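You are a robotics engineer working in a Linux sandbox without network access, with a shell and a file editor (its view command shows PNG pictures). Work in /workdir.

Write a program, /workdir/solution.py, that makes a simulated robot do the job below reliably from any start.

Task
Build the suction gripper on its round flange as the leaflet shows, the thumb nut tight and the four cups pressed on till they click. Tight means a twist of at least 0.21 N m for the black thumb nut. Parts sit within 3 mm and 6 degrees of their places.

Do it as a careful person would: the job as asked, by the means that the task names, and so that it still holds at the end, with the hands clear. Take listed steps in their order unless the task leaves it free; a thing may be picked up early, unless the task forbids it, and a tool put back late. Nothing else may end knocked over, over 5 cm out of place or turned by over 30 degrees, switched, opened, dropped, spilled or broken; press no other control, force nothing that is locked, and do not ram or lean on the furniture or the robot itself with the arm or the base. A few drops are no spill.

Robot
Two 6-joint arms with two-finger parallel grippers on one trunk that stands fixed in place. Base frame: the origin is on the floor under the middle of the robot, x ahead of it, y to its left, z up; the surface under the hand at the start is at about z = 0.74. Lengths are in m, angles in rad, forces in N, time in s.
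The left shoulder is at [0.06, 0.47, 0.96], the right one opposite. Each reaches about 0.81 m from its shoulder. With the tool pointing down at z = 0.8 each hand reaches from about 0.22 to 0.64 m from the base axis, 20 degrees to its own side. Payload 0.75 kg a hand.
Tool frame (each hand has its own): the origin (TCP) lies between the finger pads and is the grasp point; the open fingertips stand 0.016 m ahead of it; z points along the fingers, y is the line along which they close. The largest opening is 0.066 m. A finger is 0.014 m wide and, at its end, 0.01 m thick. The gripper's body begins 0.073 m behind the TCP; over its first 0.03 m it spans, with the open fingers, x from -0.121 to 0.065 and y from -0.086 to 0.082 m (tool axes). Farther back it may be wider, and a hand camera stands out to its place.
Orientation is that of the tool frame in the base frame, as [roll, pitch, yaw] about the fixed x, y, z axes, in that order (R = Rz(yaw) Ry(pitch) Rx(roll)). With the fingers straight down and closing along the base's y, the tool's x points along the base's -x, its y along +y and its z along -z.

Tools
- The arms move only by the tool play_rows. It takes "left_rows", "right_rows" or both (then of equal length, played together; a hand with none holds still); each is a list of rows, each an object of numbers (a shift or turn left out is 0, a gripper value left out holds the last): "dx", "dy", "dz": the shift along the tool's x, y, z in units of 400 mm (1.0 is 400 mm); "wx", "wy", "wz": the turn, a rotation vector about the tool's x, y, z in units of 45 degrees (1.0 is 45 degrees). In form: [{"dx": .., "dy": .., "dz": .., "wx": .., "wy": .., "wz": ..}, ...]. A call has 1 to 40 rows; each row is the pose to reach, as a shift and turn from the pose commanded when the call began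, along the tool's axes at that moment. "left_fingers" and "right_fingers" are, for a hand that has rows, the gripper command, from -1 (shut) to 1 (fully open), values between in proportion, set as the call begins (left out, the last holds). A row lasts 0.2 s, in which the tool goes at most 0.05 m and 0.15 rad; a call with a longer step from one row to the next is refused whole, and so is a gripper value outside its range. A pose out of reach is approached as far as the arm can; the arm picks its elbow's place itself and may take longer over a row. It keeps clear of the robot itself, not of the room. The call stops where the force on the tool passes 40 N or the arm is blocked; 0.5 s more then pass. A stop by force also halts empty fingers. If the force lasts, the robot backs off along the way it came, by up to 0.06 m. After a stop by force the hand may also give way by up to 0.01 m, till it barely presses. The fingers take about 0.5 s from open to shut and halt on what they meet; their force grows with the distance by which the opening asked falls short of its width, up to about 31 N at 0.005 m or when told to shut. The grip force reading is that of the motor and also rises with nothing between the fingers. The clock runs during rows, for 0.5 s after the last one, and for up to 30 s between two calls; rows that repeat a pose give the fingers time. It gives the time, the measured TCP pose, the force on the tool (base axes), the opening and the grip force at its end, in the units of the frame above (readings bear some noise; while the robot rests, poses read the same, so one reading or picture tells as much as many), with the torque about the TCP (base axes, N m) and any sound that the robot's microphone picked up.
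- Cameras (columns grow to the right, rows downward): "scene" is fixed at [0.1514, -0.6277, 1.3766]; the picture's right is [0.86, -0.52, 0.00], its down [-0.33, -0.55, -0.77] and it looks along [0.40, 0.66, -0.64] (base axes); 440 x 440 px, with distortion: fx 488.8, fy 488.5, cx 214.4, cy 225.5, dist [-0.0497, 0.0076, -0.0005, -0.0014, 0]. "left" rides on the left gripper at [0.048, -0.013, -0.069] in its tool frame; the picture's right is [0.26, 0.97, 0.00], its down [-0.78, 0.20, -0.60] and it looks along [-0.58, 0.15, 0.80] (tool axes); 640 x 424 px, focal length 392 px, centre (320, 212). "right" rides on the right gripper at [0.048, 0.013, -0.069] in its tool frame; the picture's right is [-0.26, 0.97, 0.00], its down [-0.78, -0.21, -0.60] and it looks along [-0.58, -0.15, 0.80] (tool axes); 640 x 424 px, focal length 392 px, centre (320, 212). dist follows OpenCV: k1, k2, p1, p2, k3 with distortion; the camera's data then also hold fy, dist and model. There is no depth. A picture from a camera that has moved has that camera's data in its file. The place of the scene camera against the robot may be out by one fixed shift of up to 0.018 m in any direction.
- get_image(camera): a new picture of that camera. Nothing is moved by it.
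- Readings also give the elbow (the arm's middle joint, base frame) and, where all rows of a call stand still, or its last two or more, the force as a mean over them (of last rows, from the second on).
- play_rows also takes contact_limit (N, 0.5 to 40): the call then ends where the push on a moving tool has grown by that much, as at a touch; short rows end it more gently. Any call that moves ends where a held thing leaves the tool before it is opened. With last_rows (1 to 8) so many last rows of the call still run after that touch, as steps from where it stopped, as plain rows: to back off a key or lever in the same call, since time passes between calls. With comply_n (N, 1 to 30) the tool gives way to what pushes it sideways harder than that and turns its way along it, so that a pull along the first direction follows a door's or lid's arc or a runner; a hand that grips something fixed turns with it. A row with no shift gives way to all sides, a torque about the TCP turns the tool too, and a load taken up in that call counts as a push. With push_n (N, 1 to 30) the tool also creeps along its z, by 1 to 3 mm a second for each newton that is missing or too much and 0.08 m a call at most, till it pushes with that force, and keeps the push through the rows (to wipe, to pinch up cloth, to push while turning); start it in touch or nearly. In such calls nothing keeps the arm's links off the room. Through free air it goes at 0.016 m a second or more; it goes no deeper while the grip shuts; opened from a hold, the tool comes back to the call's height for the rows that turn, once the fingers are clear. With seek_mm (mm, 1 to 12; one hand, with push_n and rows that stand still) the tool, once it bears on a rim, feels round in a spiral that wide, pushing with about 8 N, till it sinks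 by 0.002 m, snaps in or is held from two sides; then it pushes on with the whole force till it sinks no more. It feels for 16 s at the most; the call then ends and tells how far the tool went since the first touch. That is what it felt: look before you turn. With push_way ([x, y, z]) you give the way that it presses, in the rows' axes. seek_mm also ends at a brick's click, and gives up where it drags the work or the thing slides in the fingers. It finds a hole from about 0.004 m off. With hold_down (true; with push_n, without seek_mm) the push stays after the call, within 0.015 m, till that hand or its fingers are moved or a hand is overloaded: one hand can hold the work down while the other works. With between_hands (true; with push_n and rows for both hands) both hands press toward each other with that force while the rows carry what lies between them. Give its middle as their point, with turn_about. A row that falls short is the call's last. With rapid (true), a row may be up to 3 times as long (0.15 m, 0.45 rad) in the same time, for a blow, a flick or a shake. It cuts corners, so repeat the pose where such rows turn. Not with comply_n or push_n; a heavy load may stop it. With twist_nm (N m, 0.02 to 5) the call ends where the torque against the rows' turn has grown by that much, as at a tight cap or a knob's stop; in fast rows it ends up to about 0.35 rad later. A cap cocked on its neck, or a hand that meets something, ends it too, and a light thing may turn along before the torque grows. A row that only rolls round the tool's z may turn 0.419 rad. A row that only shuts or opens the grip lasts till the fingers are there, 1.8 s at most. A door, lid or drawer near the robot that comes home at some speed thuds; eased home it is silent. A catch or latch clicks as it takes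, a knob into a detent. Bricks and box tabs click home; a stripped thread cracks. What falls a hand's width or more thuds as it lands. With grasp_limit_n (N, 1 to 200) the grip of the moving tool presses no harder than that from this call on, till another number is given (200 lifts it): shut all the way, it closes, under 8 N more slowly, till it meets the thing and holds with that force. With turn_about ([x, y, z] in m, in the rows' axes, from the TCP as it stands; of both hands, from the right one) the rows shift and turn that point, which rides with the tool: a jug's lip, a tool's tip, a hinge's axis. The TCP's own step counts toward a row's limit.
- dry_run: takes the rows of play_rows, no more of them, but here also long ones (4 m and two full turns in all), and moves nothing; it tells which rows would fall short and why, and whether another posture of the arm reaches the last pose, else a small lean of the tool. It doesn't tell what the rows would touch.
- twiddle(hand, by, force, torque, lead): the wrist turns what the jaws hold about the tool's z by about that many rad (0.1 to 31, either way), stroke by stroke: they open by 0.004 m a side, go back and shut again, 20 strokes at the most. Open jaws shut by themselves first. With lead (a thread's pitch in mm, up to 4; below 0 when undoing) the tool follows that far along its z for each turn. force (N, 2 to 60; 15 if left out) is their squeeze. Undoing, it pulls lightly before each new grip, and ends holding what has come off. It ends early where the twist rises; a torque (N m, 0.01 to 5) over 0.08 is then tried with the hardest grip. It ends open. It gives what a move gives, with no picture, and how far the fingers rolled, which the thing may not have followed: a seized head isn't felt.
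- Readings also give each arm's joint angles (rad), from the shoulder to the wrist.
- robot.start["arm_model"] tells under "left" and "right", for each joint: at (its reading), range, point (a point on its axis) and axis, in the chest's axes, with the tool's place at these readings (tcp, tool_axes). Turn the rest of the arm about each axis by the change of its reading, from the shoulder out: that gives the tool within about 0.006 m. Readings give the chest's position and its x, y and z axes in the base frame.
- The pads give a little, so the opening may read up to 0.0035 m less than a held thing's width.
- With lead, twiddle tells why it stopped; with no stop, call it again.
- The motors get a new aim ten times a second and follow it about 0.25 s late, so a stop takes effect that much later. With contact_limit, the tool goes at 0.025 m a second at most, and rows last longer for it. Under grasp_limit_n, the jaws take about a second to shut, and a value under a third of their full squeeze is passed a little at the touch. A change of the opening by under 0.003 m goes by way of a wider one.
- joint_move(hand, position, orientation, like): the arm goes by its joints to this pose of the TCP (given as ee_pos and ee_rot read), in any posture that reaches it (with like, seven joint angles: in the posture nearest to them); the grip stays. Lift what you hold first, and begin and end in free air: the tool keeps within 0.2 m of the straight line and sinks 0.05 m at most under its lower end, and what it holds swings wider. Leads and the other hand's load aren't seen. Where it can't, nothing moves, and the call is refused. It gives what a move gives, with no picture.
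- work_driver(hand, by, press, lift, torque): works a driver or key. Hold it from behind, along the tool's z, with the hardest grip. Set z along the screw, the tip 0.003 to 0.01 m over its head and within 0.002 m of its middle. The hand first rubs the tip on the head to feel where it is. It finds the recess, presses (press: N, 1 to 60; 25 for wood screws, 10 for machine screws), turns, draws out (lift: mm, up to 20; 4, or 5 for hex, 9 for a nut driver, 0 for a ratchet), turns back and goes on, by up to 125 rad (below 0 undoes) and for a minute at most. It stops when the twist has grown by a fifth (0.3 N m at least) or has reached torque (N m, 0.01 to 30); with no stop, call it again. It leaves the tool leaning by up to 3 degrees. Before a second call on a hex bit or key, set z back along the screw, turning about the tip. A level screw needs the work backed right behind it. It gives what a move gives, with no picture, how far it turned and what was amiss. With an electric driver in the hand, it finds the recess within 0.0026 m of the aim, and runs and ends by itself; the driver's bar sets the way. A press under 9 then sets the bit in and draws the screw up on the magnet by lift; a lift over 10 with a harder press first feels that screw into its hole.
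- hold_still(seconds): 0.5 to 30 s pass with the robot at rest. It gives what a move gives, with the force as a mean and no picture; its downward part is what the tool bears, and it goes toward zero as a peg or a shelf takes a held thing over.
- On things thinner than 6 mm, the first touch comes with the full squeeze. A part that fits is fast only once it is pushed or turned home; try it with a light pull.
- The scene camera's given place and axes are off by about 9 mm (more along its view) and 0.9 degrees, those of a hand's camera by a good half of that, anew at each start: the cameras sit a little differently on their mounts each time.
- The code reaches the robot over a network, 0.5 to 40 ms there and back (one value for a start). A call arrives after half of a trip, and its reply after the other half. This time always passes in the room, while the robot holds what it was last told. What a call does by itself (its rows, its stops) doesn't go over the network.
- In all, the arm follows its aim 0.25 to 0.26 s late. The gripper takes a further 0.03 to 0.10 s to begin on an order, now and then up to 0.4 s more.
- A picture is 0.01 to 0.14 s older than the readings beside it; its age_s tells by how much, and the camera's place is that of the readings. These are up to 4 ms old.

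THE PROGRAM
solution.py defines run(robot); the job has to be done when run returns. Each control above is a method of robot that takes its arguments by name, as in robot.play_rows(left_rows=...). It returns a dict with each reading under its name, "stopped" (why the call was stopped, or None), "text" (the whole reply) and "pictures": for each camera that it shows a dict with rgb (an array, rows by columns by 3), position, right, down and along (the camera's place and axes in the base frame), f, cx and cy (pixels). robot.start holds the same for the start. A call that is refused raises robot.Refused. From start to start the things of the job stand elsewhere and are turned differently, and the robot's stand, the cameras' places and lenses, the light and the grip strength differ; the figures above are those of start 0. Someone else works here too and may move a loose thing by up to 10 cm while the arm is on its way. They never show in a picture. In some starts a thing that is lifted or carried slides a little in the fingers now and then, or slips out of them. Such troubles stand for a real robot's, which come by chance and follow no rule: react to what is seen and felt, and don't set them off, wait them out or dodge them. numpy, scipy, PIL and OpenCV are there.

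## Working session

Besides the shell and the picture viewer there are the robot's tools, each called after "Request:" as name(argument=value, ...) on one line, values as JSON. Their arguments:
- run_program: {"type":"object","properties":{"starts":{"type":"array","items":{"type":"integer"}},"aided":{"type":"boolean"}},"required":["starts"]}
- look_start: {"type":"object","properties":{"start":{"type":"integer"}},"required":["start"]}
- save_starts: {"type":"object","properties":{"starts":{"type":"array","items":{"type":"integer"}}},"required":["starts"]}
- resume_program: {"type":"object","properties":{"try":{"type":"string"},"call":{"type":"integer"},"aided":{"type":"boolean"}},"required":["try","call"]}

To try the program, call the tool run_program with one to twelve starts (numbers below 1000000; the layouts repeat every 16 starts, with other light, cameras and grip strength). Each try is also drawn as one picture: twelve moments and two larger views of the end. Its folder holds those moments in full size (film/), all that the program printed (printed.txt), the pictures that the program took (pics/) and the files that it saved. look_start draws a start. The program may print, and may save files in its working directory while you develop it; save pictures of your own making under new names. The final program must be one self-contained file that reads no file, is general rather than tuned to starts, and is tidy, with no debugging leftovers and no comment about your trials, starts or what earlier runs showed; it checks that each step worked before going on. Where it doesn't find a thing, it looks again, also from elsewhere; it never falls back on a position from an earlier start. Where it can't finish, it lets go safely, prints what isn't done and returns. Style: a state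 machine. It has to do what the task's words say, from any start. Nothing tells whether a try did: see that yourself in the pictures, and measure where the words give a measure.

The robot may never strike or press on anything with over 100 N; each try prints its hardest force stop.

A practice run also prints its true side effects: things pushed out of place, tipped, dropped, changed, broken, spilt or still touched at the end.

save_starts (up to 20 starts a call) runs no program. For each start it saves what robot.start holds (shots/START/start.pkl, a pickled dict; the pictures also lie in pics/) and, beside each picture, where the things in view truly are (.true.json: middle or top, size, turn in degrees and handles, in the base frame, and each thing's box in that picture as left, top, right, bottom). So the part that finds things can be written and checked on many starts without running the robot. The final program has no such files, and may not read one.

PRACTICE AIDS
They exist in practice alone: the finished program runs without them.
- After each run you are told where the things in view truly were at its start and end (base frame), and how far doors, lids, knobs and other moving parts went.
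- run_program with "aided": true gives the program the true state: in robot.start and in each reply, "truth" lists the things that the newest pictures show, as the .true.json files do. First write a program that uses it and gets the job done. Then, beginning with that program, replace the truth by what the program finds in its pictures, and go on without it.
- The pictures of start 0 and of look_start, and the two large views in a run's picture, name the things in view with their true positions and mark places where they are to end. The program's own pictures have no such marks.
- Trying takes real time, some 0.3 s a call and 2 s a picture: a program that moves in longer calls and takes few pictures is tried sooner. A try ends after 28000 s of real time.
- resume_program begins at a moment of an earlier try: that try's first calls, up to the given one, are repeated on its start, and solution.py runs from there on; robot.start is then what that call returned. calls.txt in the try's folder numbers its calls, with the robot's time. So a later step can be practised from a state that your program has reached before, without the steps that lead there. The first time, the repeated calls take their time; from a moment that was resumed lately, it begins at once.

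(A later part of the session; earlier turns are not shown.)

```bash
cd /workdir; wc -l src/*.py; cat src/g_scene.py
```

```text
   151 src/a_math.py
   217 src/b_shapes.py
   272 src/c_view.py
   263 src/f_arm.py
   497 src/g_scene.py
   536 src/h_plan.py
   669 src/k_job.py
  2605 total


# ---------------------------------------------------------------- the things on the table

STANDING = np.array([20, 20, 0.3, 0.004, 0.004, 0.5])     # how far a fit may move a thing that stands on its level
LYING = np.array([20, 20, 1, 0.06, 0.06, 0.5])
ANY_WAY = np.array([20, 20, 10, 0.4, 0.4, 0.5])
SEATED = np.array([0.4, 0.4, 1.5, 0.01, 0.01, 0.01])
IN_HAND = np.array([0.7, 0.3, 1.2, 0.01, 0.08, 0.01])     # in the tool's axes
ROCKING = np.array([0.7, 0.3, 1.2, 0.05, 0.08, 0.01])     # for a cup, which the fingers hold by its thin lip
VIEW_SPREAD = np.r_[0.3, 0.3, 0.3, np.full(3, deg(0.06))]
SHAPE_SPREAD = np.r_[0.15, 0.15, 0.15, 0.006, 0.006, 0.003]
SURE = 0.42     # the support that a thing needs to count as found
STILL_THERE = 0.3       # and to count as seen again where it was
IN_SEAT = 0.38          # and as being in its seat, where the seat's own edges can pass for some of its
GLIMPSE, FEW = 12, 90   # numbers of edge points: too few to tell anything by, and too few to tell for sure
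PERCHES = (0.0, 9.6, 25.0, 42.0, 46.0, 57.3, 68.0, 78.0)    # heights at which a thing can be by the flange or on it
SLAB_EDGE, SLAB_HEIGHT = 196.0, 96.0    # of the robot's stand


def grid(reach, step):
    steps = np.arange(-(reach // step), reach // step + 1) * step
    return np.array([(x, y, 0.0) for x in steps for y in steps if math.hypot(x, y) <= reach * 1.1])


def softened(H, b, spread):
    """Normal equations, weakened by an error of that spread which all their data share."""
    K = np.linalg.inv(np.eye(len(b)) + H * spread ** 2)
    return K @ H, K @ b


def support(thing, views, others, offsets=np.zeros((1, 3)), blur=0.7):
    """For each offset of the thing, how well the views bear it out; 1 at the most."""
    total = np.zeros((2, len(offsets)))
    for view in views:
        for member in thing.group:
            total += view.support(member, others, offsets, blur)
    return total[0] / (total[1] + 12)


def shown(thing, view, others, offsets=np.zeros((1, 3))):
    """For each offset of the thing, how many of its edge points the view has in sight."""
    return sum(view.support(member, others, offsets, 0.7)[1] for member in thing.group)


def fit(thing, views, others, spread, reaches=(7, 5, 3, 2, 2), axes=np.eye(3), pivot=(0, 0, 0)):
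    """Moves the thing till its edges lie on those of the pictures.

    The spread tells how far it may shift along those axes and turn about that point of it.
    """
    at, axes = pose(None, pivot), np.kron(np.eye(2), axes)
    start = thing.pose @ at
    for reach in reaches:
        here = thing.pose @ at
        H = axes @ np.diag(spread ** -2.0) @ axes.T
        b = H @ gap(start, here)
        for view in views:
            for member in thing.group:
                match = view.match(view.facing(member, others), member.pose, reach)
                dH, db = softened(*view.equations(match, member.pose, reach / 4), SHAPE_SPREAD * 2)
                A = carry(here[:3, 3], member.pose[:3, 3])
                H, b = H + A.T @ dH @ A, b + A.T @ db
        thing.put(nudged(here, -np.linalg.solve(H, b)) @ inv(at))


def snap_to(thing, views, others, offsets, turns):
    """Puts the thing at the best of these offsets and turns; the smaller ones win a near tie."""
    start, best = thing.pose, (-1.0, thing.pose)
    for turn in turns:
        thing.put(nudged(start, np.r_[0, 0, 0, turn]))
        scores = support(thing, views, others, offsets, 2.0) * (1 - 0.3 * min(norm(turn), 0.2))
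        scores *= 1 - 0.15 * np.minimum(norm(offsets, axis=1) / 12, 1)
        best = max(best, (scores.max(), shifted(thing.pose, offsets[scores.argmax()])), key=lambda pair: pair[0])
    thing.put(best[1])


def refit(thing, views, others, slides, spread, margin, axes=np.eye(3), pivot=(0, 0, 0), tilts=np.zeros((1, 3))):
    """Fits the thing from where it is and from the likeliest slides and tilts, which have to do better by the margin.

    Returns the pose that the best fit began from.
    """
    start, at, guesses, fits = thing.pose, pose(None, pivot), [], []
    for tilt in tilts:
        thing.put(nudged(start @ at, np.r_[0, 0, 0, axes @ tilt]) @ inv(at))
        scores = support(thing, views, others, slides @ axes.T, 2.0) / (1 + slides[:, 0] ** 2 / 30)
        guesses.append((scores.max(), shifted(thing.pose, axes @ slides[scores.argmax()])))
    for guess in [start] + [T for _, T in sorted(guesses, key=lambda pair: -pair[0])[:5]]:
        thing.put(guess)
        fit(thing, views, others, spread, axes=axes, pivot=pivot)
        fits.append((support(thing, views, others)[0] - margin * (guess is not start), thing.pose, guess))
    log('    refit', ' '.join('%.2f' % f[0] for f in fits))  # dev
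    _, best, guess = max(fits, key=lambda entry: entry[0])
    thing.put(best)
    return guess


def lies_flat(thing):
    return thing.kind == "pin" and abs(thing.pose[2, 2]) < 0.1


def freedom(thing, if_tipped):
    """The spread for a fit. A pin that lies flat is kept on its level, as its glint would lead the fit astray."""
    return if_tipped if thing.tipped and not lies_flat(thing) else STANDING


def attitudes(kind, tips):
    """The rotations worth trying for a thing that is tipped by one of these angles."""
    shape = SHAPES[kind]
    for tip in tips:
        if shape.period:
            step = 7.0 / shape.radius if tip == 0 else deg(15)
            leans = [np.eye(3)] if tip == 0 else [rot_x(deg(tip)), rot_y(deg(tip))]
            turns = np.arange(0, shape.period if tip in (0, 180) else 2 * math.pi, step)
        else:
            leans = [rot_x(deg(tip))]
            turns = [0.0] if tip in (0, 180) else np.arange(0, 2 * math.pi, deg(20))
        yield from (rot_z(turn) @ lean for turn in turns for lean in leans)


def resting(kind, R, xy, level):
    """The pose with this rotation whose middle is over xy and whose lowest point is on the level."""
    shape = SHAPES[kind]
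    return pose(R, np.r_[xy - (R @ shape.middle)[:2], level - (shape.skin @ R[2]).min()])


class Scene:
    """What is known of the table: the things on it, where it is free, and the arms' errors."""

    def __init__(self, arms):
        self.arms = arms
        self.things = []
        self.open = np.ones(CHART_SIZE[::-1], bool)     # the cells of the chart where parts can be
        self.heights = np.zeros(CHART_SIZE[::-1])       # of what stands around the work place
        self.glaring = []       # spots where a thing didn't show from close by

    def all(self, kind):
        return [thing for thing in self.things if thing.kind == kind]

    def missing(self):
        return [kind for kind, looks in KINDS.items() if len(self.all(kind)) < looks.count]

    def strays(self):
        """The loose things that lie on the flange or on what is mounted there."""
        work = [member for flange in self.all("flange") for member in flange.group]
        return [thing for thing in self.things if thing not in work and thing.skin[:, 2].min() > TABLE + 4
                and any(member.distance(thing.skin).min() < 4 for member in work)]

    def floor(self, points, margin=2.5):
        """The height of the table under the points, or of the board where that lies within the margin."""
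        levels = np.full(len(points), TABLE)
        for board in self.all("board"):
            x, y = np.abs(apply(inv(board.pose), points)[:, :2].T)
            levels += 8 * ((x < 100 + margin) & (y < 60 + margin))
        return levels

    def level(self, xy):
        return self.floor(np.r_[xy, 0][None], 0.5)[0]

    def room(self, points, ignored=()):
        """How far the points keep from the things and from what stands around; the floor doesn't count."""
        cells = np.clip(np.rint((points[:, :2] - CHART_FROM) / CELL), 0, np.array(CHART_SIZE) - 1).astype(int)
        heights = self.heights[cells[:, 1], cells[:, 0]]
        best = np.min((points[:, 2] - TABLE - heights)[heights > 0] / 2, initial=20.0)
        things = [thing for thing in self.things if thing not in ignored]
        middles = np.array([thing.middle for thing in things]).reshape(-1, 3)
        apart = (points ** 2).sum(1) - 2 * middles @ points.T + (middles ** 2).sum(1)[:, None]
        for thing, middle, squares in zip(things, middles, apart):
            near = squares < (thing.shape.size + best) ** 2
            if not thing.tipped:
                near &= points[:, 2] < middle[2] + thing.shape.height / 2 + best
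            if best > 0 and near.any():
                best = min(best, thing.distance(points[near], thing.kind == "board").min())
        return best

    def study(self, views):
        """Calibrates the arms and finds the things, from the views of a first look round."""
        self.things, self.heights = [], np.zeros_like(self.heights)
        for view in views:
            view.slip = np.zeros(6)
        for arm in self.arms.values():
            own = [view for view in views if view.side == arm.side]
            arm.find_white(own)
            arm.find_mount(own)
        self.align_roughly(views)
        self.map_table(views)
        for kind in ("board", "flange", "frame", "gasket", "cup"):
            self.search(kind, views, rough=True)
        self.calibrate(views)
        self.things = []
        self.map_table(views)
        for kind in KINDS:
            self.search(kind, views)
        self.calibrate(views, (3, 2, 2))
        self.map_heights(views)

    # calibration

    def adjust(self, H, b):
        """Adds what is known of the arms beforehand to the normal equations, solves them and corrects the arms."""
        spans = {side: slice(17 * k, 17 * k + 17) for k, side in enumerate(self.arms)}
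        for side, arm in self.arms.items():
            H[spans[side], spans[side]] += arm.certainty
            b[spans[side]] += arm.certainty @ (arm.errors - arm.expected)
        step = -np.linalg.solve(H, b)
        for side, arm in self.arms.items():
            arm.errors = arm.errors + step[spans[side]]
        return step[34:]

    def camera_slopes(self, view, size):
        J, first = np.zeros((6, size)), 17 * list(self.arms).index(view.side)
        J[:, first:first + 17] = self.arms[view.side].sensitivity(view.joints)
        return J

    def place(self, views):
        for view in views:
            self.arms[view.side].place(view)

    def align_roughly(self, views):
        """Corrects the arms till like patches of colour in different views fall on the same spots."""
        self.place(views)
        blobs = [(view, kind, uv) for view in views for kind in KINDS if kind != "board" for uv in view.blobs(kind)]
        pairs = [(i, j) for i, a in enumerate(blobs) for j, b in enumerate(blobs[:i])
                 if a[1] == b[1] and a[0] is not b[0]]
        for scale in (40, 30, 20, 14, 10, 7, 5, 4):
            slopes = {view: self.camera_slopes(view, 34) for view in views}
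            spots, Js = [], []
            for view, kind, uv in blobs:
                spots.append(view.on_level(uv, TABLE + KINDS[kind].level))
                ray = spots[-1] - view.eye
                Js.append(np.c_[np.eye(2), -ray[:2] / ray[2]] @ carry(view.eye, spots[-1])[:3] @ slopes[view])
            H, b = np.zeros((34, 34)), np.zeros(34)
            for i, j in pairs:
                error, J = (spots[i] - spots[j])[:2], Js[i] - Js[j]
                weight = 1 / (1 + error @ error / scale ** 2) ** 2 / (scale * 2 * KINDS[blobs[i][1]].count)
                H, b = H + weight * J.T @ J, b + weight * J.T @ error
            self.adjust(H, b)
            self.place(views)

    def calibrate(self, views, reaches=(8, 6, 4, 3, 2)):
        """Fits the arms' errors, the things and the views together to the edges."""
        size = 34 + 6 * (len(self.things) + len(views))
        for reach in reaches:
            H, b = np.zeros((size, size)), np.zeros(size)
            spans = {item: slice(34 + 6 * k, 40 + 6 * k) for k, item in enumerate(self.things + views)}
            for thing in self.things:
                H[spans[thing], spans[thing]] += np.diag(freedom(thing, ANY_WAY) ** -2.0)
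                if not thing.tipped:
                    error = np.r_[0, 0, thing.pose[2, 3] - self.level_of(thing), np.cross(UP, thing.pose[:3, 2])]
                    b[spans[thing]] += error / STANDING ** 2
            for view in views:
                H[spans[view], spans[view]] += np.diag(VIEW_SPREAD ** -2)
                b[spans[view]] += view.slip / VIEW_SPREAD ** 2
                camera = self.camera_slopes(view, size)
                camera[:, spans[view]] = np.eye(6)
                for thing in filter(view.sees, self.things):
                    match = view.match(view.facing(thing, self.things), thing.pose, reach)
                    dH, db = softened(*view.equations(match, thing.pose, reach / 4), SHAPE_SPREAD)
                    J = -carry(view.eye, thing.pose[:3, 3]) @ camera
                    J[:, spans[thing]] = np.eye(6)
                    H, b = H + J.T @ dH @ J, b + J.T @ db
            steps = self.adjust(H, b).reshape(-1, 6)
            for thing, step in zip(self.things, steps):
                thing.pose = nudged(thing.pose, step)
            for view, step in zip(views, steps[len(self.things):]):
                view.slip = view.slip + step
            self.place(views)

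    def level_of(self, thing):
        return TABLE if thing.kind == "board" else self.level(thing.pose[:2, 3])

    # finding

    def chart(self, views, colour, z, known=(), unseen=0.0):
        """For each cell, the share of the views that show the colour there, leaving out known things."""
        total = np.zeros(CHART_SIZE[::-1] + (2,), np.float32)
        for view in views:
            clear = ~view.blind & ~view.silhouettes(known, 3)
            total += view.from_above(np.dstack([clear & view.coloured(colour), clear]), z)
        return (total[..., 0] + 0.1 * unseen) / (total[..., 1] + 0.1)

    def map_table(self, views):
        """Wide stretches without any mat are the leaflet, the floor or someone else's place."""
        other = (self.chart(views, "mat", TABLE) < 0.25).astype(np.uint8)
        wide = cv2.morphologyEx(other, cv2.MORPH_OPEN, np.ones((71, 71), np.uint8))
        for _ in range(6):
            wide = cv2.dilate(wide, np.ones((5, 5), np.uint8)) & other
        self.open = cv2.dilate(wide, np.ones((5, 5), np.uint8)) == 0

    def map_heights(self, views):
        """The leaflet rises from its front edge, and what isn't mat to the far sides is someone else's."""
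        behind = np.maximum.accumulate(~self.open & (CHART_X > 540), axis=1)
        heights = np.minimum(np.cumsum(behind, axis=1) * CELL * math.tan(deg(60)), 280)
        strange = (self.chart(views, "mat", TABLE, self.things, 1.0) < 0.25) & (np.abs(CHART_Y) > 450)[:, None]
        heights = np.maximum(heights, 70 * cv2.morphologyEx(strange.astype(np.uint8), cv2.MORPH_OPEN, np.ones((5, 5))))
        self.heights = cv2.dilate(heights, np.ones((5, 5)))
        self.heights[:, CHART_X < SLAB_EDGE] = SLAB_HEIGHT

    def track(self, thing, views, reach=12.0, turn=0.15):
        """Finds a thing again near where it was. Returns whether it is there."""
        start = thing.pose
        step = 5 / thing.shape.radius if thing.shape.period or thing.tipped else 1.0
        turns = UP * np.arange(-(turn // step), turn // step + 1)[:, None] * step
        snap_to(thing, views, self.things, grid(reach, 1.5 + reach / 50), turns)
        fit(thing, views, self.things, freedom(thing, LYING))
        faint = any(norm(thing.middle - spot) < 3 for spot in self.glaring)
        if support(thing, views, self.things)[0] < STILL_THERE / (2 if faint else 1):
            thing.put(start)
            return False
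        return True

    def follow_up(self, thing, views, reach=12.0, turn=0.15):
        """Like track, for a thing that has to show clearly."""
        start = thing.pose
        if self.track(thing, views, reach, turn) and support(thing, views, self.things)[0] > SURE:
            return True
        thing.put(start)
        return False

    def regain(self, thing, views):
        """Finds a thing again with all that is on it, even if it has slid or turned far. Returns whether it did."""
        start, top = thing.pose, max(thing.group, key=lambda member: member.shape.radius)
        if self.follow_up(thing, views) and support(thing, views, self.things)[0] > 0.6:
            return True
        thing.put(start)
        middle = top.middle[:2]
        for xy in [middle] + self.spots(top.kind, views, 3, top.pose[2, 3] - TABLE, thing.group):
            thing.put(shifted(start, np.r_[xy - middle, 0]))
            if self.follow_up(thing, views, 16, math.pi):
                return True
        thing.put(start)
        return False

    def review(self, views):
        """Follows up the things that the views show to have moved, and forgets those that are gone."""
        riders = [rider for thing in self.things for rider in thing.riders]
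        for thing in [thing for thing in self.things if thing not in riders]:
            if sum(shown(thing, view, self.things)[0] for view in views) < FEW:
                continue
            if thing.kind == "flange":
                self.regain(thing, views)
            elif support(thing, views, self.things)[0] < STILL_THERE and not self.track(thing, views):
                log('   gone', thing.kind)  # dev
                self.things.remove(thing)

    def fit_frame(self, views):
        """The mounted frame has some play on the pins."""
        for frame in self.all("flange")[0].riders:
            if frame.kind == "frame":
                fit(frame, views, self.things, STANDING, (3, 2, 2))

    def height_over(self, thing, views, most):
        """How far the thing is above where it is thought to be; infinite if it isn't seen there at all."""
        start = thing.pose
        refit(thing, views, self.things, UP * np.arange(2.0, most)[:, None], SEATED, 0.05)
        height, seen = thing.pose[2, 3] - start[2, 3], support(thing, views, self.things)[0] > IN_SEAT
        log('    height', gap(start, thing.pose), 'sup %.2f' % support(thing, views, self.things)[0])  # dev
        return height if seen else math.inf

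    def spots(self, kind, views, most, height=0.0, ignored=()):
        """The likeliest places for a thing of that kind at that height, by its colour."""
        looks = KINDS[kind]
        known = [thing for thing in self.things if (thing.kind != "board" or kind == "rest") and thing not in ignored]
        radius = math.sqrt(looks.area / math.pi) / CELL
        likely = np.zeros(CHART_SIZE[::-1], np.float32)
        for level in (looks.level, looks.level + 8, 7) if kind == "pin" else (looks.level,):
            chart = self.chart(views, looks.colour, TABLE + height + level, known)
            patch = cv2.GaussianBlur(chart * self.open, (0, 0), 0.7 * radius)
            likely = np.maximum(likely, patch - cv2.GaussianBlur(chart, (0, 0), 1.6 * radius + 2))
        aside = np.maximum(np.abs(CHART_Y)[:, None] - 430, CHART_X - 630)
        likely *= (self.open & (self.heights < 15)) * np.interp(aside, (0, 20, 80, 90), (1, 0.5, 0.5, 0))
        found = []
        while len(found) < most and likely.max() > 0.04:
            found.append(cv2.minMaxLoc(likely)[3])
            cv2.circle(likely, found[-1], int(1.5 * radius + 2), 0, -1)
        return [CHART_FROM + CELL * np.array(cell) for cell in found]

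    def try_at(self, kind, xy, views, tips, blur=0.7, perch=0.0):
        """The thing of that kind near xy that the views bear out best, and its support."""
        shape, level = SHAPES[kind], perch + (TABLE if kind == "board" or perch else self.level(xy))
        offsets = grid(5 + (shape.radius if tips == (0,) else shape.size) / 4, 1.5 + shape.radius / 40)
        guesses = [Thing(kind, resting(kind, R, xy, level), R[2, 2] < 1 or perch > 0) for R in attitudes(kind, tips)]
        views = sorted((v for v in views if v.sees(guesses[0])), key=lambda v: norm(v.eye - guesses[0].middle))[:6]
        scores = [support(guess, views[:4], self.things, offsets, 2.0) for guess in guesses]
        for guess, score in zip(guesses, scores):
            guess.pose = shifted(guess.pose, offsets[score.argmax()])
        order = np.argsort([-score.max() for score in scores])[:2 if tips == (0,) else 5]
        return self.best_of([guesses[k] for k in order], views, blur)

    def try_any_way(self, kind, middle, views):
        """Like try_at for a thing in any attitude. Random poses are jiggled till all of it falls on its colour."""
        shape, random = SHAPES[kind], np.random.default_rng(0)
        guess = Thing(kind, pose(None, middle - shape.middle))
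        views = sorted(filter(lambda view: view.sees(guess), views), key=lambda view: norm(view.eye - middle))[:5]
        known = [thing for thing in self.things if thing.kind != "board"]
        maps = [view.remoteness(KINDS[kind].colour, known) for view in views]
        points = shape.body[::1 + len(shape.body) // 50] - shape.middle
        R, p, misfit = Rotation.random(200, random).as_matrix(), np.tile(middle, (200, 1)), np.full(200, math.inf)
        for scale in np.geomspace(0.5, 0.02, 150):
            new_R = Rotation.from_rotvec(random.normal(0, scale, p.shape)).as_matrix() @ R
            new_p = p + random.normal(0, scale * 0.6 * shape.size, p.shape)
            placed = points @ new_R.transpose(0, 2, 1) + new_p[:, None]
            new = sum(view.at(away, view.project(placed)).mean(1) for view, away in zip(views, maps))
            new += np.maximum(TABLE - placed[..., 2].min(1), 0)
            better = new < misfit
            R[better], p[better], misfit[better] = new_R[better], new_p[better], new[better]
        picks = []
        for k in np.argsort(misfit):
            if all(norm(p[k] - p[j]) + 30 * norm(R[k, :, 2] - R[j, :, 2]) > 6 for j in picks):
                picks.append(k)
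        log('     carve', kind, middle.round(), misfit[picks[:8]].round(1))  # dev
        guesses = [Thing(kind, pose(R[k], p[k] - R[k] @ shape.middle), True) for k in picks[:8]]
        thing, score = self.best_of(guesses, views)
        if score < STILL_THERE:
            return thing, score
        return self.best_of([Thing(kind, thing.pose @ pose(None, slide), True) for slide in grid(10, 5)], views)

    def best_of(self, guesses, views, blur=0.7):
        """Fits the guesses. Returns the one that the views bear out best, and its support."""
        best = (None, -1.0)
        for guess in guesses:
            if guess.kind in BOTH_WAYS_UP and guess.pose[2, 2] < -0.3:
                guess.pose = guess.pose @ flipped(guess.kind)
            fit(guess, views, self.things, freedom(guess, ANY_WAY))
            if self.can_lie(guess):
                best = max(best, (guess, self.credit(guess, views, blur)), key=lambda pair: pair[1])
        return best

    def credit(self, guess, views, blur):
        """The support for a guess. One view alone is easily fooled, and a pin is faint where it lies flat."""
        score = support(guess, views, self.things, blur=blur)[0]
        if guess.tipped and sum(shown(guess, view, self.things)[0] > GLIMPSE for view in views) < 2:
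            score *= 0.6
        if guess.kind == "pin":
            score += 0.08 if lies_flat(guess) else -0.12 * (abs(guess.pose[2, 2]) < 0.98)
        return score

    def can_lie(self, thing):
        """Whether the thing rests on the table or on another, and is sunk in neither."""
        core = apply(thing.pose, 0.6 * thing.shape.skin[::3] + 0.4 * thing.shape.middle)
        crowds = any((other.distance(core) <= 0).mean() > 0.2 for other in self.things if other.kind != "board")
        height = thing.skin[:, 2].min() - TABLE
        borne = height < 14 or any(min(other.distance(thing.skin).min(), thing.distance(other.skin).min()) < 5
                                   for other in self.things)
        return borne and not crowds and height > -3

    def search(self, kind, views, rough=False, thorough=False):
        """Looks for the missing things of that kind, upright ones first, and adds those that it finds."""
        looks = KINDS[kind]
        while len(self.all(kind)) < looks.count:
            before = len(self.things)
            spots = self.spots(kind, views, looks.count - len(self.all(kind)) + (0 if rough else 5))
            found = []
            for xy in spots:
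                found.append(self.try_at(kind, xy, views, (0,), 2.0 if rough else 0.7))
                self.admit(found[-1:], 0.2 if rough else looks.clear)
                if len(self.all(kind)) == looks.count:
                    return
            if len(self.things) > before:
                continue
            for xy in spots[:3] if looks.tips and not rough else ():
                thing, score = self.try_at(kind, xy, views, looks.tips)
                found.append((thing, score - looks.doubt))
                if found[-1][1] > looks.clear:
                    break
            plain = any(score >= (looks.clear if thing.tipped else SURE) for thing, score in found if thing)
            if thorough and not plain:
                found += self.try_harder(kind, views)
            if not self.admit(found, SURE):
                return

    def try_harder(self, kind, views):
        """Tries a part in any attitude, and on the flange, where it is half hidden or off the table."""
        flange, looks, found = self.all("flange")[0], KINDS[kind], []
        unlike = [member for member in flange.group if KINDS[member.kind].colour != looks.colour]
        for perch in PERCHES:
            spots = self.spots(kind, views, 3, perch, unlike)
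            near = [xy for xy in spots if norm(xy - flange.middle[:2]) < 110]
            if looks.colour == "metal":
                spots = flange.middle + grid(72, 12) + UP * (TABLE + perch - flange.middle[2])
                under, over = (np.min([part.distance(spots + k * UP) for part in flange.group], 0) for k in (-1, 1))
                trials = [(xy, (0, 15, 90) + looks.tips) for xy in near]
                trials += [(xy, (0, 90) if kind == "pin" else (0, 15)) for xy in spots[(under < 2) & (over > 0), :2]]
            else:
                trials = [(xy, (0, 180)) for xy in near]
                found += [self.try_any_way(kind, np.r_[xy, TABLE + perch + looks.level], views)
                          for xy in (near[:1] if perch > 20 else spots[:2])]
            found += [self.try_at(kind, xy, views, tips, perch=perch) for xy, tips in trials]
        for thing, score in sorted(found, key=lambda pair: -pair[1])[:4]:  # dev
            log('    on flange', kind, thing.middle.round(), '%.2f' % score, 'lean %.0f' % math.degrees(lean_of(thing.pose))) if thing else 0  # dev
        return found

    def admit(self, found, needed):
        """Adds the best of the things found, if its support is enough. Returns whether it was."""
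        thing, score = max(found, key=lambda pair: pair[1], default=(None, 0.0))
        if score >= needed:
            self.things.append(thing)
        return score >= needed
```

```bash
cd /workdir; sed -n 120,260p runs/035_start166/log.txt | cut -c1-200 | grep -v snap; cat runs/035_start166/printed.txt; cat dev/snaps.py
```

```text
== find 179 t 604
   gone nut
     carve nut [210. 204. 749.] [5.5 5.6 5.6 5.7 5.7 5.7 5.7 5.7]
     carve nut [208.  74. 749.] [10.7 10.9 10.9 11.1 11.1 11.2 11.2 11.2]
     carve nut [216. 206. 759.] [10.5 10.6 10.6 10.6 10.6 10.7 10.7 10.7]
     carve nut [214.  74. 759.] [10.5 10.5 10.5 10.6 10.7 10.7 10.7 10.7]
    on flange nut [209. 207. 756.] 0.43 lean 90
    on flange nut [216. 210. 758.] 0.29 lean 79
    on flange washer [513. 218. 791.] 0.32 lean 95
    on flange washer [509. 217. 794.] 0.24 lean 96
    on flange washer [530. 200. 787.] 0.12 lean 33
    on flange washer [554. 236. 755.] 0.09 lean 33
    on flange pin [555. 220. 754.] 0.25 lean 90
    on flange pin [553. 228. 754.] 0.22 lean 90
    on flange pin [534. 209. 786.] 0.21 lean 90
    on flange pin [533. 209. 786.] 0.21 lean 90
   found cup [ 406.4 -183.5  753.8] lean 0
   found nut [208.6 207.1 756.5] lean 90
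   found washer [235.6 -76.4 754.9] lean 61
== choose 214 t 726
== finish 214 t 726
Not done: pin, pin, gasket, frame, washer, nut, cup, cup, cup, cup (no pin is to be seen).
from core import *
import sys
sel=[load_snap(sys.argv[1],int(k)) for k in sys.argv[2].split(',')]
raw=len(sys.argv)>5
tile([v.rgb if raw else overlay(v,t) for v,t in sel],int(sys.argv[3]),float(sys.argv[4]) if len(sys.argv)>4 else .8)
```

```bash
cd /workdir; cat src/k_job.py
```

```text
# ---------------------------------------------------------------- the job

# Where the left hand looks from (x, y, z, lean and roll in degrees); the right one mirrors it.
ROUNDS = [[(270, 320, 940, -15, 30), (280, 360, 920, -20, -45), (380, 230, 960, 5, -95), (470, 310, 900, -20, 30),
           (420, 120, 920, -20, 30), (500, 40, 930, 25, 105), (270, 30, 930, -15, -15)],
          [(300, 380, 960, -10, 100), (330, 300, 950, -5, -150), (450, 330, 930, -10, -30), (520, 220, 920, 0, 0),
           (400, 160, 950, 0, 150), (440, 50, 920, 5, -40), (320, 80, 940, 0, -120)]]
PARK = (300, 400, 1000, 0, 0)
SLIDES = np.array([(x, 0, z) for x in np.arange(-4.0, 5) for z in np.arange(-8.0, 11)])    # of a thing in the fingers
ROCKS = np.array([(x, y, 0) for x in np.linspace(-0.16, 0.16, 5) for y in np.linspace(-0.16, 0.16, 5)])     # of a cup
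SPARE_ERRANDS = 10      # for the parts of one kind, beyond the three that each may need
MOST_STEPS = 1500
STEP = 2.5          # by which a part is lowered into its seat
STROKE = 5.4        # how far the hand rolls with the nut in one grip
SNUG, TIGHT = 0.13, 0.3     # twists in N m as they are read, which is some 0.04 more than reaches the nut


class Job:
    """The state machine. Each state is a method that does one step, checks it and returns the next state."""

    def __init__(self, robot):
        self.robot = robot
        self.arms = {side: Arm(robot, side) for side in SHOULDER}
        self.scene = Scene(self.arms)
        self.planner = Planner(self.scene)
        self.seats = leaflet()
        self.errand = Errand()
        self.goal = Stance()        # where the held thing is to go
        self.hold = None            # its pose in the tool frame, as last measured
        self.gripped = None         # and as the fingers shut on it
        self.width = 0.0
        self.tries = 0              # to put it in its seat
        self.errands = Counter()    # how many were begun for each kind of part
        self.moves = Counter()      # how often each thing was put elsewhere on the table
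        self.twists = []            # that the nut was given once it was down
        self.last_seen = None       # where a missing thing was
        self.searches = 0           # how far the search for it has got
        self.sought = Counter()     # how often a search was begun anew for each kind of part
        self.trouble = None

    def run(self):
        state = self.survey
        for _ in range(MOST_STEPS):
            log("==", state.__name__, self.robot.n, 't %.0f' % self.robot.t)  # dev
            try:
                state = state()
            except (self.robot.Refused, ValueError) as error:
                import traceback; log(traceback.format_exc())  # dev
                self.trouble = str(error)
                for arm in self.arms.values():
                    arm.aim = arm.joints
                state = self.choose if self.hold is None else self.put_back
            if state is None:
                break
        undone = ", ".join(seat.kind for seat in self.seats if not seat.fast)
        print(f"Not done: {undone} ({self.trouble})." if undone else "The suction gripper is built.")
        if self.twists and max(self.twists) < TIGHT:
            print(f"The thumb nut may not be tight: the twist read only {max(self.twists):.2f} N m.")

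    @property
    def arm(self):
        return self.errand.arm

    @property
    def thing(self):
        return self.errand.thing

    @property
    def flange(self):
        return self.scene.all("flange")[0]

    def loose(self, kind):
        return [thing for thing in self.scene.all(kind) if thing not in self.flange.group]

    def nearest_arm(self, point):
        return min(self.arms.values(), key=lambda arm: reach_of(arm, point[:2]))

    # moving and looking

    def station(self, arm, x, y, z, lean, roll):
        side = 1 if arm.side == "left" else -1
        return arm.facing((x, side * y, z), deg(lean), deg(side * roll))

    def fly(self, arm, T, opening=None):
        """Takes the hand to T over the things. Returns whether it got there, and with what it held."""
        for clearance in (70, 100, 130):
            arrived = arm.move(*self.planner.way(arm, T, clearance + (25 if arm.load else 0)), opening=opening)
            if not arrived: log('  flight stopped', arm.reply['stopped'], state(arm))  # dev
            if arm.force[2] > 2 * PRESSING:
                log('  flight bears', state(arm))  # dev
                arm.move(drawn_in(arm, shifted(arm.tool, UP * 40), FARTHEST_WRIST))
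                return False
            if arrived or self.slipped():
                return arrived and not self.slipped()
        return False

    def park(self, arm):
        T = self.station(arm, *PARK)
        if norm(gap(arm.tool, T)[:3]) > 40:
            self.fly(arm, T)

    def travel(self, arm, T, opening=None):
        for other in self.arms.values():
            if other is not arm:
                self.park(other)
        return self.fly(arm, T, opening)

    def slipped(self):
        return self.hold is not None and abs(self.arm.opening - self.width) > 2.5

    def look(self, arm):
        """A picture. If that hand holds a thing, it is measured in the fingers and then blanked out."""
        view = arm.look()
        if self.hold is not None and arm is self.arm:
            thing = self.thing
            thing.put(view.tool @ self.gripped)
            spread, margin, tilts = (ROCKING, 0.05, ROCKS) if thing.kind == "cup" else (IN_HAND, 0.15, np.zeros((1, 3)))
            self.gripped = inv(view.tool) @ refit(thing, [view], thing.group, SLIDES, spread, margin,
                                                  view.tool[:3, :3], self.errand.grasp.spot, tilts)
            log('  in hand', gap(self.errand.grasp.hold @ pose(None, self.errand.grasp.spot), inv(view.tool) @ thing.pose @ pose(None, self.errand.grasp.spot)), 'w %.1f' % arm.opening)  # dev
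            self.hold = inv(view.tool) @ thing.pose
            keep(view, self.scene.things + thing.group)  # dev
            view.cover(thing.group)
        return view

    def look_round(self, stations):
        views = []
        for arm in self.arms.values():
            for station in stations:
                self.travel(arm, self.station(arm, *station), None if self.hold is not None else WIDEST)
                views.append(self.look(arm))
        return views

    def look_at(self, target, distance=270.0, arm=None, rolls=(-70, 0, 70)):
        """Views of a place from several sides."""
        arm = arm or self.nearest_arm(target)
        views = []
        for roll in rolls:
            self.travel(arm, self.planner.viewpoint(arm, target, deg(roll), distance),
                        None if self.hold is not None else WIDEST)
            views.append(self.look(arm))
        return views

    def view_work(self, arm=None):
        """Finds the flange again, with all that is on it. Returns close views of it, or none if it isn't found."""
        for _ in range(2):
            views = self.look_at(self.flange.middle, 200.0, arm)
            before = self.flange.pose  # dev
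            if self.scene.regain(self.flange, views):
                self.scene.fit_frame(views)
                log('  work', gap(before, self.flange.pose)[[0, 1, 2, 5]], 'sup %.2f' % support(self.flange, views, self.scene.things)[0])  # dev
                for v in views: keep(v, self.scene.things)  # dev
                return views
            for v in views: keep(v, self.scene.things)  # dev
            log('  work not found')  # dev
            if not any(self.scene.regain(self.flange, self.look_round(stations)) for stations in ROUNDS):
                break
        return []

    def sight_base(self, view):
        """Corrects the flange's pose by the view. Returns False if that shows it to be gone."""
        before = self.flange.pose  # dev
        there = self.scene.follow_up(self.flange, [view])
        log('  flange', there, gap(before, self.flange.pose)[[0, 1, 2, 5]], 'sup %.2f' % support(self.flange, [view], self.scene.things)[0])  # dev
        if there:
            self.scene.fit_frame([view])
        return there or shown(self.flange, view, self.scene.things)[0] < FEW

    def look_past(self):
        """A picture of the flange, with the held part moved aside for it if that is in the way."""
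        arm, start, view = self.arm, self.arm.tool, self.look(self.arm)
        if shown(self.flange, view, self.scene.things)[0] < FEW:
            sides = grid(60, 20)
            sides = sides[(sides[:, 0] <= 20) & (sides[:, 0] >= min(280 - start[0, 3], 0))]
            in_sight = np.minimum(shown(self.flange, view, self.scene.things, -sides), 2.5 * FEW)
            aside = sides[(in_sight - norm(sides, axis=1) / 4).argmax()] + 10 * UP
            log('  aside', aside, in_sight.max())  # dev
            arm.move(drawn_in(arm, shifted(start, aside), FARTHEST_WRIST))
            if not self.slipped():
                view = self.look(arm)
                arm.move(start)
        return view

    def lose(self, thing):
        """The state that looks for a thing which isn't where it was."""
        if thing.kind == "flange":
            return self.find_base
        if thing in self.scene.things:
            self.scene.things.remove(thing)
        self.last_seen, self.searches = thing.middle, 0
        return self.find

    def let_go(self, opening):
        """Opens the fingers and draws them back."""
        self.hold, self.arm.load = None, 0.0
        self.arm.grip(opening)
        for distance in (15, 45):
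            self.arm.move(backed(self.arm.tool, distance), pace=15)

    # states: finding things and planning

    def survey(self):
        """Looks round the table, a second time from other sides if a thing is missing."""
        views = [arm.view(self.robot.start["pictures"][side]) for side, arm in self.arms.items()]
        for arm in self.arms.values():
            arm.jump(self.station(arm, *PARK))
        for stations in ROUNDS:
            views += self.look_round(stations)
            self.scene.study(views)
            for t in self.scene.things: log('  ', t.kind, t.middle.round(1), 'lean %.0f' % math.degrees(lean_of(t.pose)))  # dev
            if not self.scene.missing():
                break
        return self.choose

    def find(self):
        """Looks for what is missing: near where it was, round the flange, all over the table, from other sides."""
        if self.searches == 0:
            views = self.look_at(np.r_[self.last_seen[:2], TABLE])
        elif self.searches == 1:
            views = self.look_at(self.flange.middle, 200.0, rolls=(-130, -45, 45, 130))
        else:
            views = self.look_round(ROUNDS[self.searches % 2])
        self.scene.review(views)
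        for view in views:
            view.explain(self.scene.things)
        known = list(self.scene.things)  # dev
        for kind in self.scene.missing():
            self.scene.search(kind, views, thorough=kind in GRASPS)
        for thing in self.scene.things[len(known):]:  # dev
            log('   found', thing.kind, thing.middle.round(1), 'lean %.0f' % math.degrees(lean_of(thing.pose)))  # dev
        for v in views: keep(v, self.scene.things)  # dev
        self.searches += 1
        return self.find if self.scene.missing() and self.searches < 4 else self.choose

    def find_base(self):
        return self.choose if self.view_work() else self.give_up("the flange is not seen standing anywhere")

    def choose(self):
        """Picks the next step of the leaflet and an errand that serves it."""
        seat = next((seat for seat in self.seats if not seat.fast), None)
        if seat is None:
            return self.inspect
        self.errands[seat.kind] += 1
        if not self.scene.all("flange"):
            return self.give_up("the flange is nowhere to be seen")
        if not (seat.part or self.loose(seat.kind)):
            self.sought[seat.kind] += 1
            self.searches = 1
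            return self.find if self.sought[seat.kind] < 3 else self.give_up(f"no {seat.kind} is to be seen")
        if self.errands[seat.kind] > 3 * KINDS[seat.kind].count + SPARE_ERRANDS:
            return self.give_up(f"the {seat.kind} would not go on")
        dump(self)  # dev
        if seat.part and seat.kind == "cup":
            self.errand = replace(self.planner.pressing(seat.part), seat=seat)
            return self.press
        self.errand = self.plan(seat)
        log('  errand', desc(self.errand))  # dev
        if self.errand.cost < math.inf:
            return self.approach
        if seat.part:
            self.errand, self.tries = Errand(arm=self.nearest_arm(seat.part.middle), thing=seat.part, seat=seat), 0
            return self.screw
        return self.give_up(f"no hand can take the {seat.kind} to its place")

    def plan(self, seat):
        planner, flange, errand = self.planner, self.flange, Errand()
        far = reach_of(self.nearest_arm(flange.middle), flange.middle[:2]) > 560
        if self.moves[flange] < (3 if far else 0 if flange.riders else 1):
            errand = planner.move_flange([part for kind in GRASPS for part in self.loose(kind)])
        if errand.cost < math.inf or seat.part:
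            return errand
        things = self.loose(seat.kind)
        seats = [other for other in self.seats if other.kind == seat.kind and not other.part]
        errand = planner.direct(things, seats)
        for worth_it, extra, helps in ((EASY, 1, [lambda thing: planner.bring(thing, seats)]),
                                       (HARD, EASY, [planner.make_room, planner.shove,
                                                     lambda thing: planner.fetch_flange(thing, seats),
                                                     lambda thing: planner.drag_flange(thing, seats)])):
            for find_help, thing in product(helps if errand.cost > worth_it else (), things):
                other = find_help(thing)
                log('    so far', desc(errand), '| other', desc(other))  # dev
                errand = cheapest([errand, replace(other, cost=other.cost + extra + 6 * self.moves[other.thing])])
        return errand

    # states: taking a thing

    def approach(self):
        """Brings the hand over the thing and looks till that is seen to lie still."""
        arm, thing, take = self.arm, self.thing, self.errand.take
        if take.thing is not None and not thing.riders:
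            thing.pose = take.thing
        planned, offset = thing.middle, inv(thing.pose) @ take.tool
        standoff, opening = (0, take.opening) if self.errand.grasp else (STANDOFF, WIDEST)
        for distance in (60, 30, 28, 26):
            if not self.travel(arm, backed(take.tool, distance + standoff), opening):
                self.planner.tried.append(take.tool)
                return self.lose(thing)
            before = thing.middle
            view = self.look(arm)
            there = shown(thing, view, self.scene.things)[0] <= GLIMPSE or self.scene.track(thing, [view])
< truncated lines 303-350 >
...     if shift.any():
            arm.move(shifted(arm.tool, shift), pace=8)
        self.goal = errand.take
        return self.lift if errand.shift is None else self.leave

    def lift(self):
        arm = self.arm
        for height in (20, 40):
            if not self.slipped():
                arm.move(drawn_in(arm, shifted(arm.tool, UP * height), FARTHEST_WRIST), pace=height / 2)
        if self.slipped():
            return self.recover
        self.look(arm)
        return self.aim

    def aim(self):
        """Works out how the hand is to bring the thing where it goes, as it now holds it."""
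        arm, errand = self.arm, self.errand
        grasp = replace(errand.grasp, hold=self.hold)
        if errand.seat:
            self.goal = self.planner.mounting(arm, self.thing, grasp, errand.seat)
        else:
            self.goal = self.planner.leaving(arm, self.thing, grasp, errand.spot, errand.attitudes)
        if self.goal.tool is None:
            return self.put_back
        return self.align if errand.seat else self.set_down

    def shove(self):
        arm, start = self.arm, self.errand.take.tool
        self.planner.tried.append(start)
        arm.grip(0)
        if self.lower(start, (30, 10, 3), start[:3, 2]) < 3:
            for share in (0.25, 0.5, 0.75, 1):
                if not arm.move(shifted(start, share * self.errand.shift), pace=5, contact_limit=15):
                    break
                log('    shove', err(arm, shifted(start, share * self.errand.shift)), state(arm))  # dev
        arm.move(backed(arm.tool, 60), pace=15)
        return self.lose(self.thing)

    def recover(self):
        """The thing has left the fingers, or has turned in them."""
        arm, thing = self.arm, self.thing
        log('  slipped', state(arm))  # dev
        seat, turned = self.errand.seat, arm.opening > 2
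        if seat and norm(self.off_seat()[:2]) < 12 and not (turned and self.off_seat()[2] > seat.entry + 4):
            self.goal.opening = min(self.width + 16, WIDEST)
            return self.release
        if turned:
            self.width = arm.opening
            return self.put_back
        T = arm.tool @ self.hold
        thing.put(pose(rot_z(heading(T[:3, 0])), np.r_[T[:2, 3], TABLE]))
        self.scene.things += thing.group
        self.let_go(WIDEST)
        return self.lose(thing)

    # states: putting it down

    def put_back(self):
        """Gives the errand up: the thing goes to an open spot if there is one, else to where it came from."""
        self.goal = take = self.errand.take
        self.planner.tried.append(take.tool)
        if self.thing.kind != "flange":
            grasp = replace(self.errand.grasp, hold=self.hold)
            stance = self.planner.unloading(self.arm, self.thing, grasp, take.thing[:3, :3])
            self.goal = take if stance.tool is None else stance
        return self.set_down

    def set_down(self):
        arm, goal = self.arm, self.goal
        if not self.travel(arm, shifted(goal.thing @ inv(self.hold), UP * 40)):
            if self.slipped():
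                return self.recover
            if goal is not self.errand.take:
                self.goal = self.errand.take
                return self.set_down
        self.look(arm)
        self.lower(self.planner.over_floor(goal.thing @ inv(self.hold), self.width)[0], (30, 21, 13, 7, 3), -UP)
        return self.leave

    def leave(self):
        """Lets the thing go on the table and looks whether it stands there."""
        arm, thing, goal = self.arm, self.thing, self.goal
        self.moves[thing] += 1
        thing.put(pose(goal.thing[:3, :3], np.r_[(arm.tool @ self.hold)[:2, 3], goal.thing[2, 3]]))
        thing.tipped = lean_of(thing.pose) > 0.05
        self.scene.things += thing.group
        self.let_go(goal.opening)
        view = self.look(arm)
        before = thing.middle  # dev
        there = self.scene.track(thing, [view])
        log('  set down', there, (thing.middle - before).round(1), 'sup %.2f' % support(thing, [view], self.scene.things)[0]); keep(view, self.scene.things)  # dev
        return self.choose if there and abs(thing.pose[2, 2]) > 0.99 else self.lose(thing)

    # states: mounting it

    def over_seat(self, height):
        """The pose of the hand that has the held part this high above its seat."""
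        seat = self.planner.seat_pose(self.errand.seat)
        turn = heading(self.goal.thing[:3, 0]) - heading(seat[:3, 0])
        turn -= wrap(turn, math.pi) if self.thing.shape.period else 0
        return shifted(seat, UP * height) @ pose(rot_z(turn)) @ inv(self.hold)

    def off_seat(self):
        """How the held part is shifted from its seat."""
        return (self.arm.tool @ self.hold - self.planner.seat_pose(self.errand.seat))[:3, 3]

    def align(self):
        """Brings the part over its seat, measuring both in the same pictures."""
        arm, seat = self.arm, self.errand.seat
        self.tries += 1
        if self.tries > 4:
            return self.put_back
        for height in (35, 14):
            if not self.travel(arm, self.over_seat(seat.entry + height)):
                return self.recover if self.slipped() else self.align
            view = self.look_past() if height == 35 else self.look(arm)
            if self.slipped():
                return self.recover
            if not self.sight_base(view):
                found = self.view_work(arm)
                return self.recover if self.slipped() else self.aim if found else self.put_back
        return self.hover

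    def hover(self):
        """Lowers the part till it is just over the rim."""
        arm, entry = self.arm, self.errand.seat.entry
        arm.move(self.over_seat(entry + 9), pace=8)
        for height in (6, 4, 2.5, 2, 2, 2):
            arm.steer(self.over_seat(entry + height), self.hold[:3, 3])
            log('    down', height, err(arm, self.over_seat(entry + height), self.hold[:3, 3]), 'fz %.1f' % arm.force[2])  # dev
            if self.off_seat()[2] < entry + 3.5 and norm(self.off_seat()[:2]) < 0.5:
                break
        return self.insert

    def wiggle(self, stalls, inside):
        """Swings for a part that has got stuck so many times: ever wider rings over a rim, small ones once it is in."""
        turns = np.arange(12) * 2 * math.pi / 10 + stalls
        radius = (1.0 if inside else 0.5 + 0.7 * stalls) * np.minimum(np.arange(12)[::-1], 1)
        yaw = 0.02 * stalls * np.sin(1.5 * turns) * np.sign(radius) * bool(self.thing.shape.period)
        return np.c_[radius * np.cos(turns), radius * np.sin(turns), np.zeros((12, 3)), yaw]

    def insert(self):
        """Lowers the part step by step under a light push, and wiggles it wherever it gets stuck."""
        arm, seat = self.arm, self.errand.seat
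        arm.clicked, stalls, inside = False, 0, False
        for _ in range(40):
            height = self.off_seat()[2]
            if not inside and height < seat.entry - 3.5:
                inside = True
                self.flange.put(shifted(self.flange.pose, self.off_seat() * (1, 1, 0)))
            push = 4.0 * stalls if inside and seat.kind == "cup" else 0.0
            swings = self.wiggle(stalls, inside) if stalls else np.zeros((1, 6))
            arm.steer(self.over_seat(height - STEP), self.hold[:3, 3], push, swings)
            log('  step', stalls, err(arm, self.over_seat(0), self.hold[:3, 3]), state(arm), tail(arm))  # dev
            height, sunk = self.off_seat()[2], height - self.off_seat()[2]
            stalls = stalls + 1 if sunk < 0.4 * STEP and arm.force[2] > TOUCHING else 0
            if self.slipped():
                return self.recover
            if seat.kind == "cup" and (arm.clicked or stalls > 1 and height < seat.enough):
                return self.release
            if FORCE.get('loose') and seat.kind == 'cup' and height < 4: FORCE['loose'] -= 1; return self.release  # dev
            if stalls > 4 or height < (-5 if seat.kind == "cup" else seat.enough if stalls else 2):
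                break
        return self.draw_out if seat.kind == "cup" else self.judge

    def judge(self):
        """Looks whether the part has gone far enough into its seat to be let go."""
        seat = self.errand.seat
        seen = self.sight_base(self.look(self.arm))
        off = self.off_seat()
        log('  off', off.round(1))  # dev
        if seat.entry + 1.5 < off[2] < seat.entry + 6:
            self.deepen(off[2] - seat.entry)
        caught = seat.kind == "nut" and off[2] >= 3     # on the thread, where a pull would lift the flange
        if off[2] > seat.enough or norm(off[:2]) > (8 if caught else 4) or not (seen or caught or self.tries > 2):
            return self.draw_out
        return self.turn_over if seat.kind == "nut" and not caught else self.release

    def deepen(self, early):
        """A part that met the rim so much too early is farther from the camera than it looks."""
        ray = (self.hold - self.arm.mount())[:3, 3]
        self.gripped = self.hold = shifted(self.hold, early * ray / -(self.arm.tool[2, :3] @ ray))

    def draw_out(self):
        arm = self.arm
        for height in (0.5, 1):
            arm.move(shifted(arm.tool, UP * height * max(self.errand.seat.entry + 12 - self.off_seat()[2], 0)), pace=6)
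        return self.align

    def turn_over(self):
        """A nut that slides down the stud without catching is upside down; it goes back to the table to be righted."""
        self.draw_out()
        take, flip = self.errand.take, flipped(self.thing.kind)
        self.hold, self.gripped, take.thing = self.hold @ flip, self.gripped @ flip, take.thing @ flip
        return self.put_back

    def release(self):
        """Lets the part go and checks that it is in its seat."""
        arm, thing, seat = self.arm, self.thing, self.errand.seat
        self.let_go(self.goal.opening)
        thing.pose, thing.tipped = self.planner.seat_pose(seat), False
        self.scene.things.append(thing)
        self.flange.riders.append(thing)
        self.planner.tried.clear()
        seat.part, seat.fast = thing, arm.clicked if seat.kind == "cup" else seat.kind != "nut"
        return self.check([seat], arm) or self.choose

    def check(self, seats, arm=None):
        """Looks at the parts in these seats, twice if need be. Returns the state that deals with one that is amiss."""
        for _ in range(2):
            views = self.view_work(arm)
            heights = {seat: self.height_of(seat, views) for seat in seats}
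            log('  CHECK', [(seat.kind, round(h, 1)) for seat, h in heights.items()])  # dev
            seats = [seat for seat in seats if heights[seat] > seat.rests]
            if not seats:
                return None
        part = self.vacate(seats[0])
        return self.choose if heights[seats[0]] < math.inf else self.lose(part)

    def vacate(self, seat):
        """Counts the part in that seat as loose again, and returns it."""
        part, seat.part, seat.fast = seat.part, None, False
        self.flange.riders.remove(part)
        return part

    def height_of(self, seat, views):
        """How far above its seat the views show the part; infinite if they don't show it there."""
        seat.part.pose = self.planner.seat_pose(seat)
        return self.scene.height_over(seat.part, views, seat.entry + 4)

    def press(self):
        """Presses with the shut fingers on a cup that sits loose on its barb, till it clicks."""
        arm, cup, seat = self.arm, self.thing, self.errand.seat
        offset, arm.clicked, push = inv(cup.pose) @ self.errand.take.tool, False, 0
        if self.travel(arm, backed(cup.pose @ offset, 30), WIDEST) and self.sight_base(self.look(arm)):
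            arm.grip(0)
            T = cup.pose @ offset
            self.lower(T, (10, 3), -UP)
            while not arm.clicked and push <= 12 and arm.tool[2, 3] > T[2, 3] - 16:
                height = arm.tool[2, 3]
                arm.steer(shifted(T, UP * (height - STEP - T[2, 3])), TIP, push)
                log('  press', push, err(arm, T), state(arm), tail(arm))  # dev
                push += 3 * (arm.tool[2, 3] > height - 0.4 * STEP)
            arm.move(shifted(arm.tool, UP * 40), pace=10)
        seat.fast = arm.clicked
        return self.choose if seat.fast else self.lose(self.vacate(seat))

    # states: the nut

    def around_nut(self):
        """The pose for a stroke, with the hand rolled back as far as it goes."""
        q = self.arm.joints_for(pose(None, self.planner.seat_pose(self.errand.seat)[:3, 3]) @ inv(SCREWING.hold))
        return self.arm.tool_at(np.r_[q[:5], -STROKE / 2])

    def grip_nut(self):
        """Looks at the nut and shuts the fingers on it. Returns whether they hold it."""
        arm = self.arm
        self.tries += 1
        if not self.travel(arm, backed(self.around_nut(), 30), SCREWING.width + 16):
            return False
        if not self.sight_base(self.look(arm)):
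            self.view_work(arm)
            return False
        if self.lower(self.around_nut(), (10, 3), -UP) < 3:
            arm.grip(0)
            log('  shut', err(arm, self.around_nut()), state(arm))  # dev
            if SCREWING.fits(arm.opening):
                return True
        self.leave_nut()
        return False

    def leave_nut(self):
        self.arm.grip(SCREWING.width + 16)
        self.arm.move(backed(self.arm.tool, 30), pace=15)

    def screw(self):
        """Turns the nut down by one stroke, or till the twist rises while the wrist has room to tighten it."""
        if self.tries > 16:
            return self.check([self.errand.seat], self.arm) or self.choose
        if self.grip_nut():
            for quarters_left in (3, 2, 1, 0):
                if self.arm.roll(STROKE / 4, 0.14, 4) > SNUG and quarters_left:
                    return self.tighten
            self.leave_nut()
        return self.screw

    def tighten(self):
        """Twists the nut tight, pressing the flange ever harder onto the mat so that it doesn't turn along."""
        arm, seat = self.arm, self.errand.seat
        for push in (8, 13, 17):
            twist = arm.roll(0.4, 0.05, push)
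            if not SNUG < twist < TIGHT:
                break
        self.leave_nut()
        if twist < SNUG:
            return self.screw
        height = self.height_of(seat, self.view_work(arm))
        log('  TIGHT', twist, height)  # dev
        if height < 2.5:
            self.twists.append(twist)
            seat.fast = twist >= TIGHT or len(self.twists) > 2
        return self.choose

    # states: the end

    def inspect(self):
        return self.check([seat for seat in self.seats if seat.kind in ("frame", "nut", "cup")]) or self.finish

    def give_up(self, why):
        self.trouble = why
        return self.finish

    def finish(self):
        for arm in self.arms.values():
            self.park(arm)


def run(robot):
    Job(robot).run()
```

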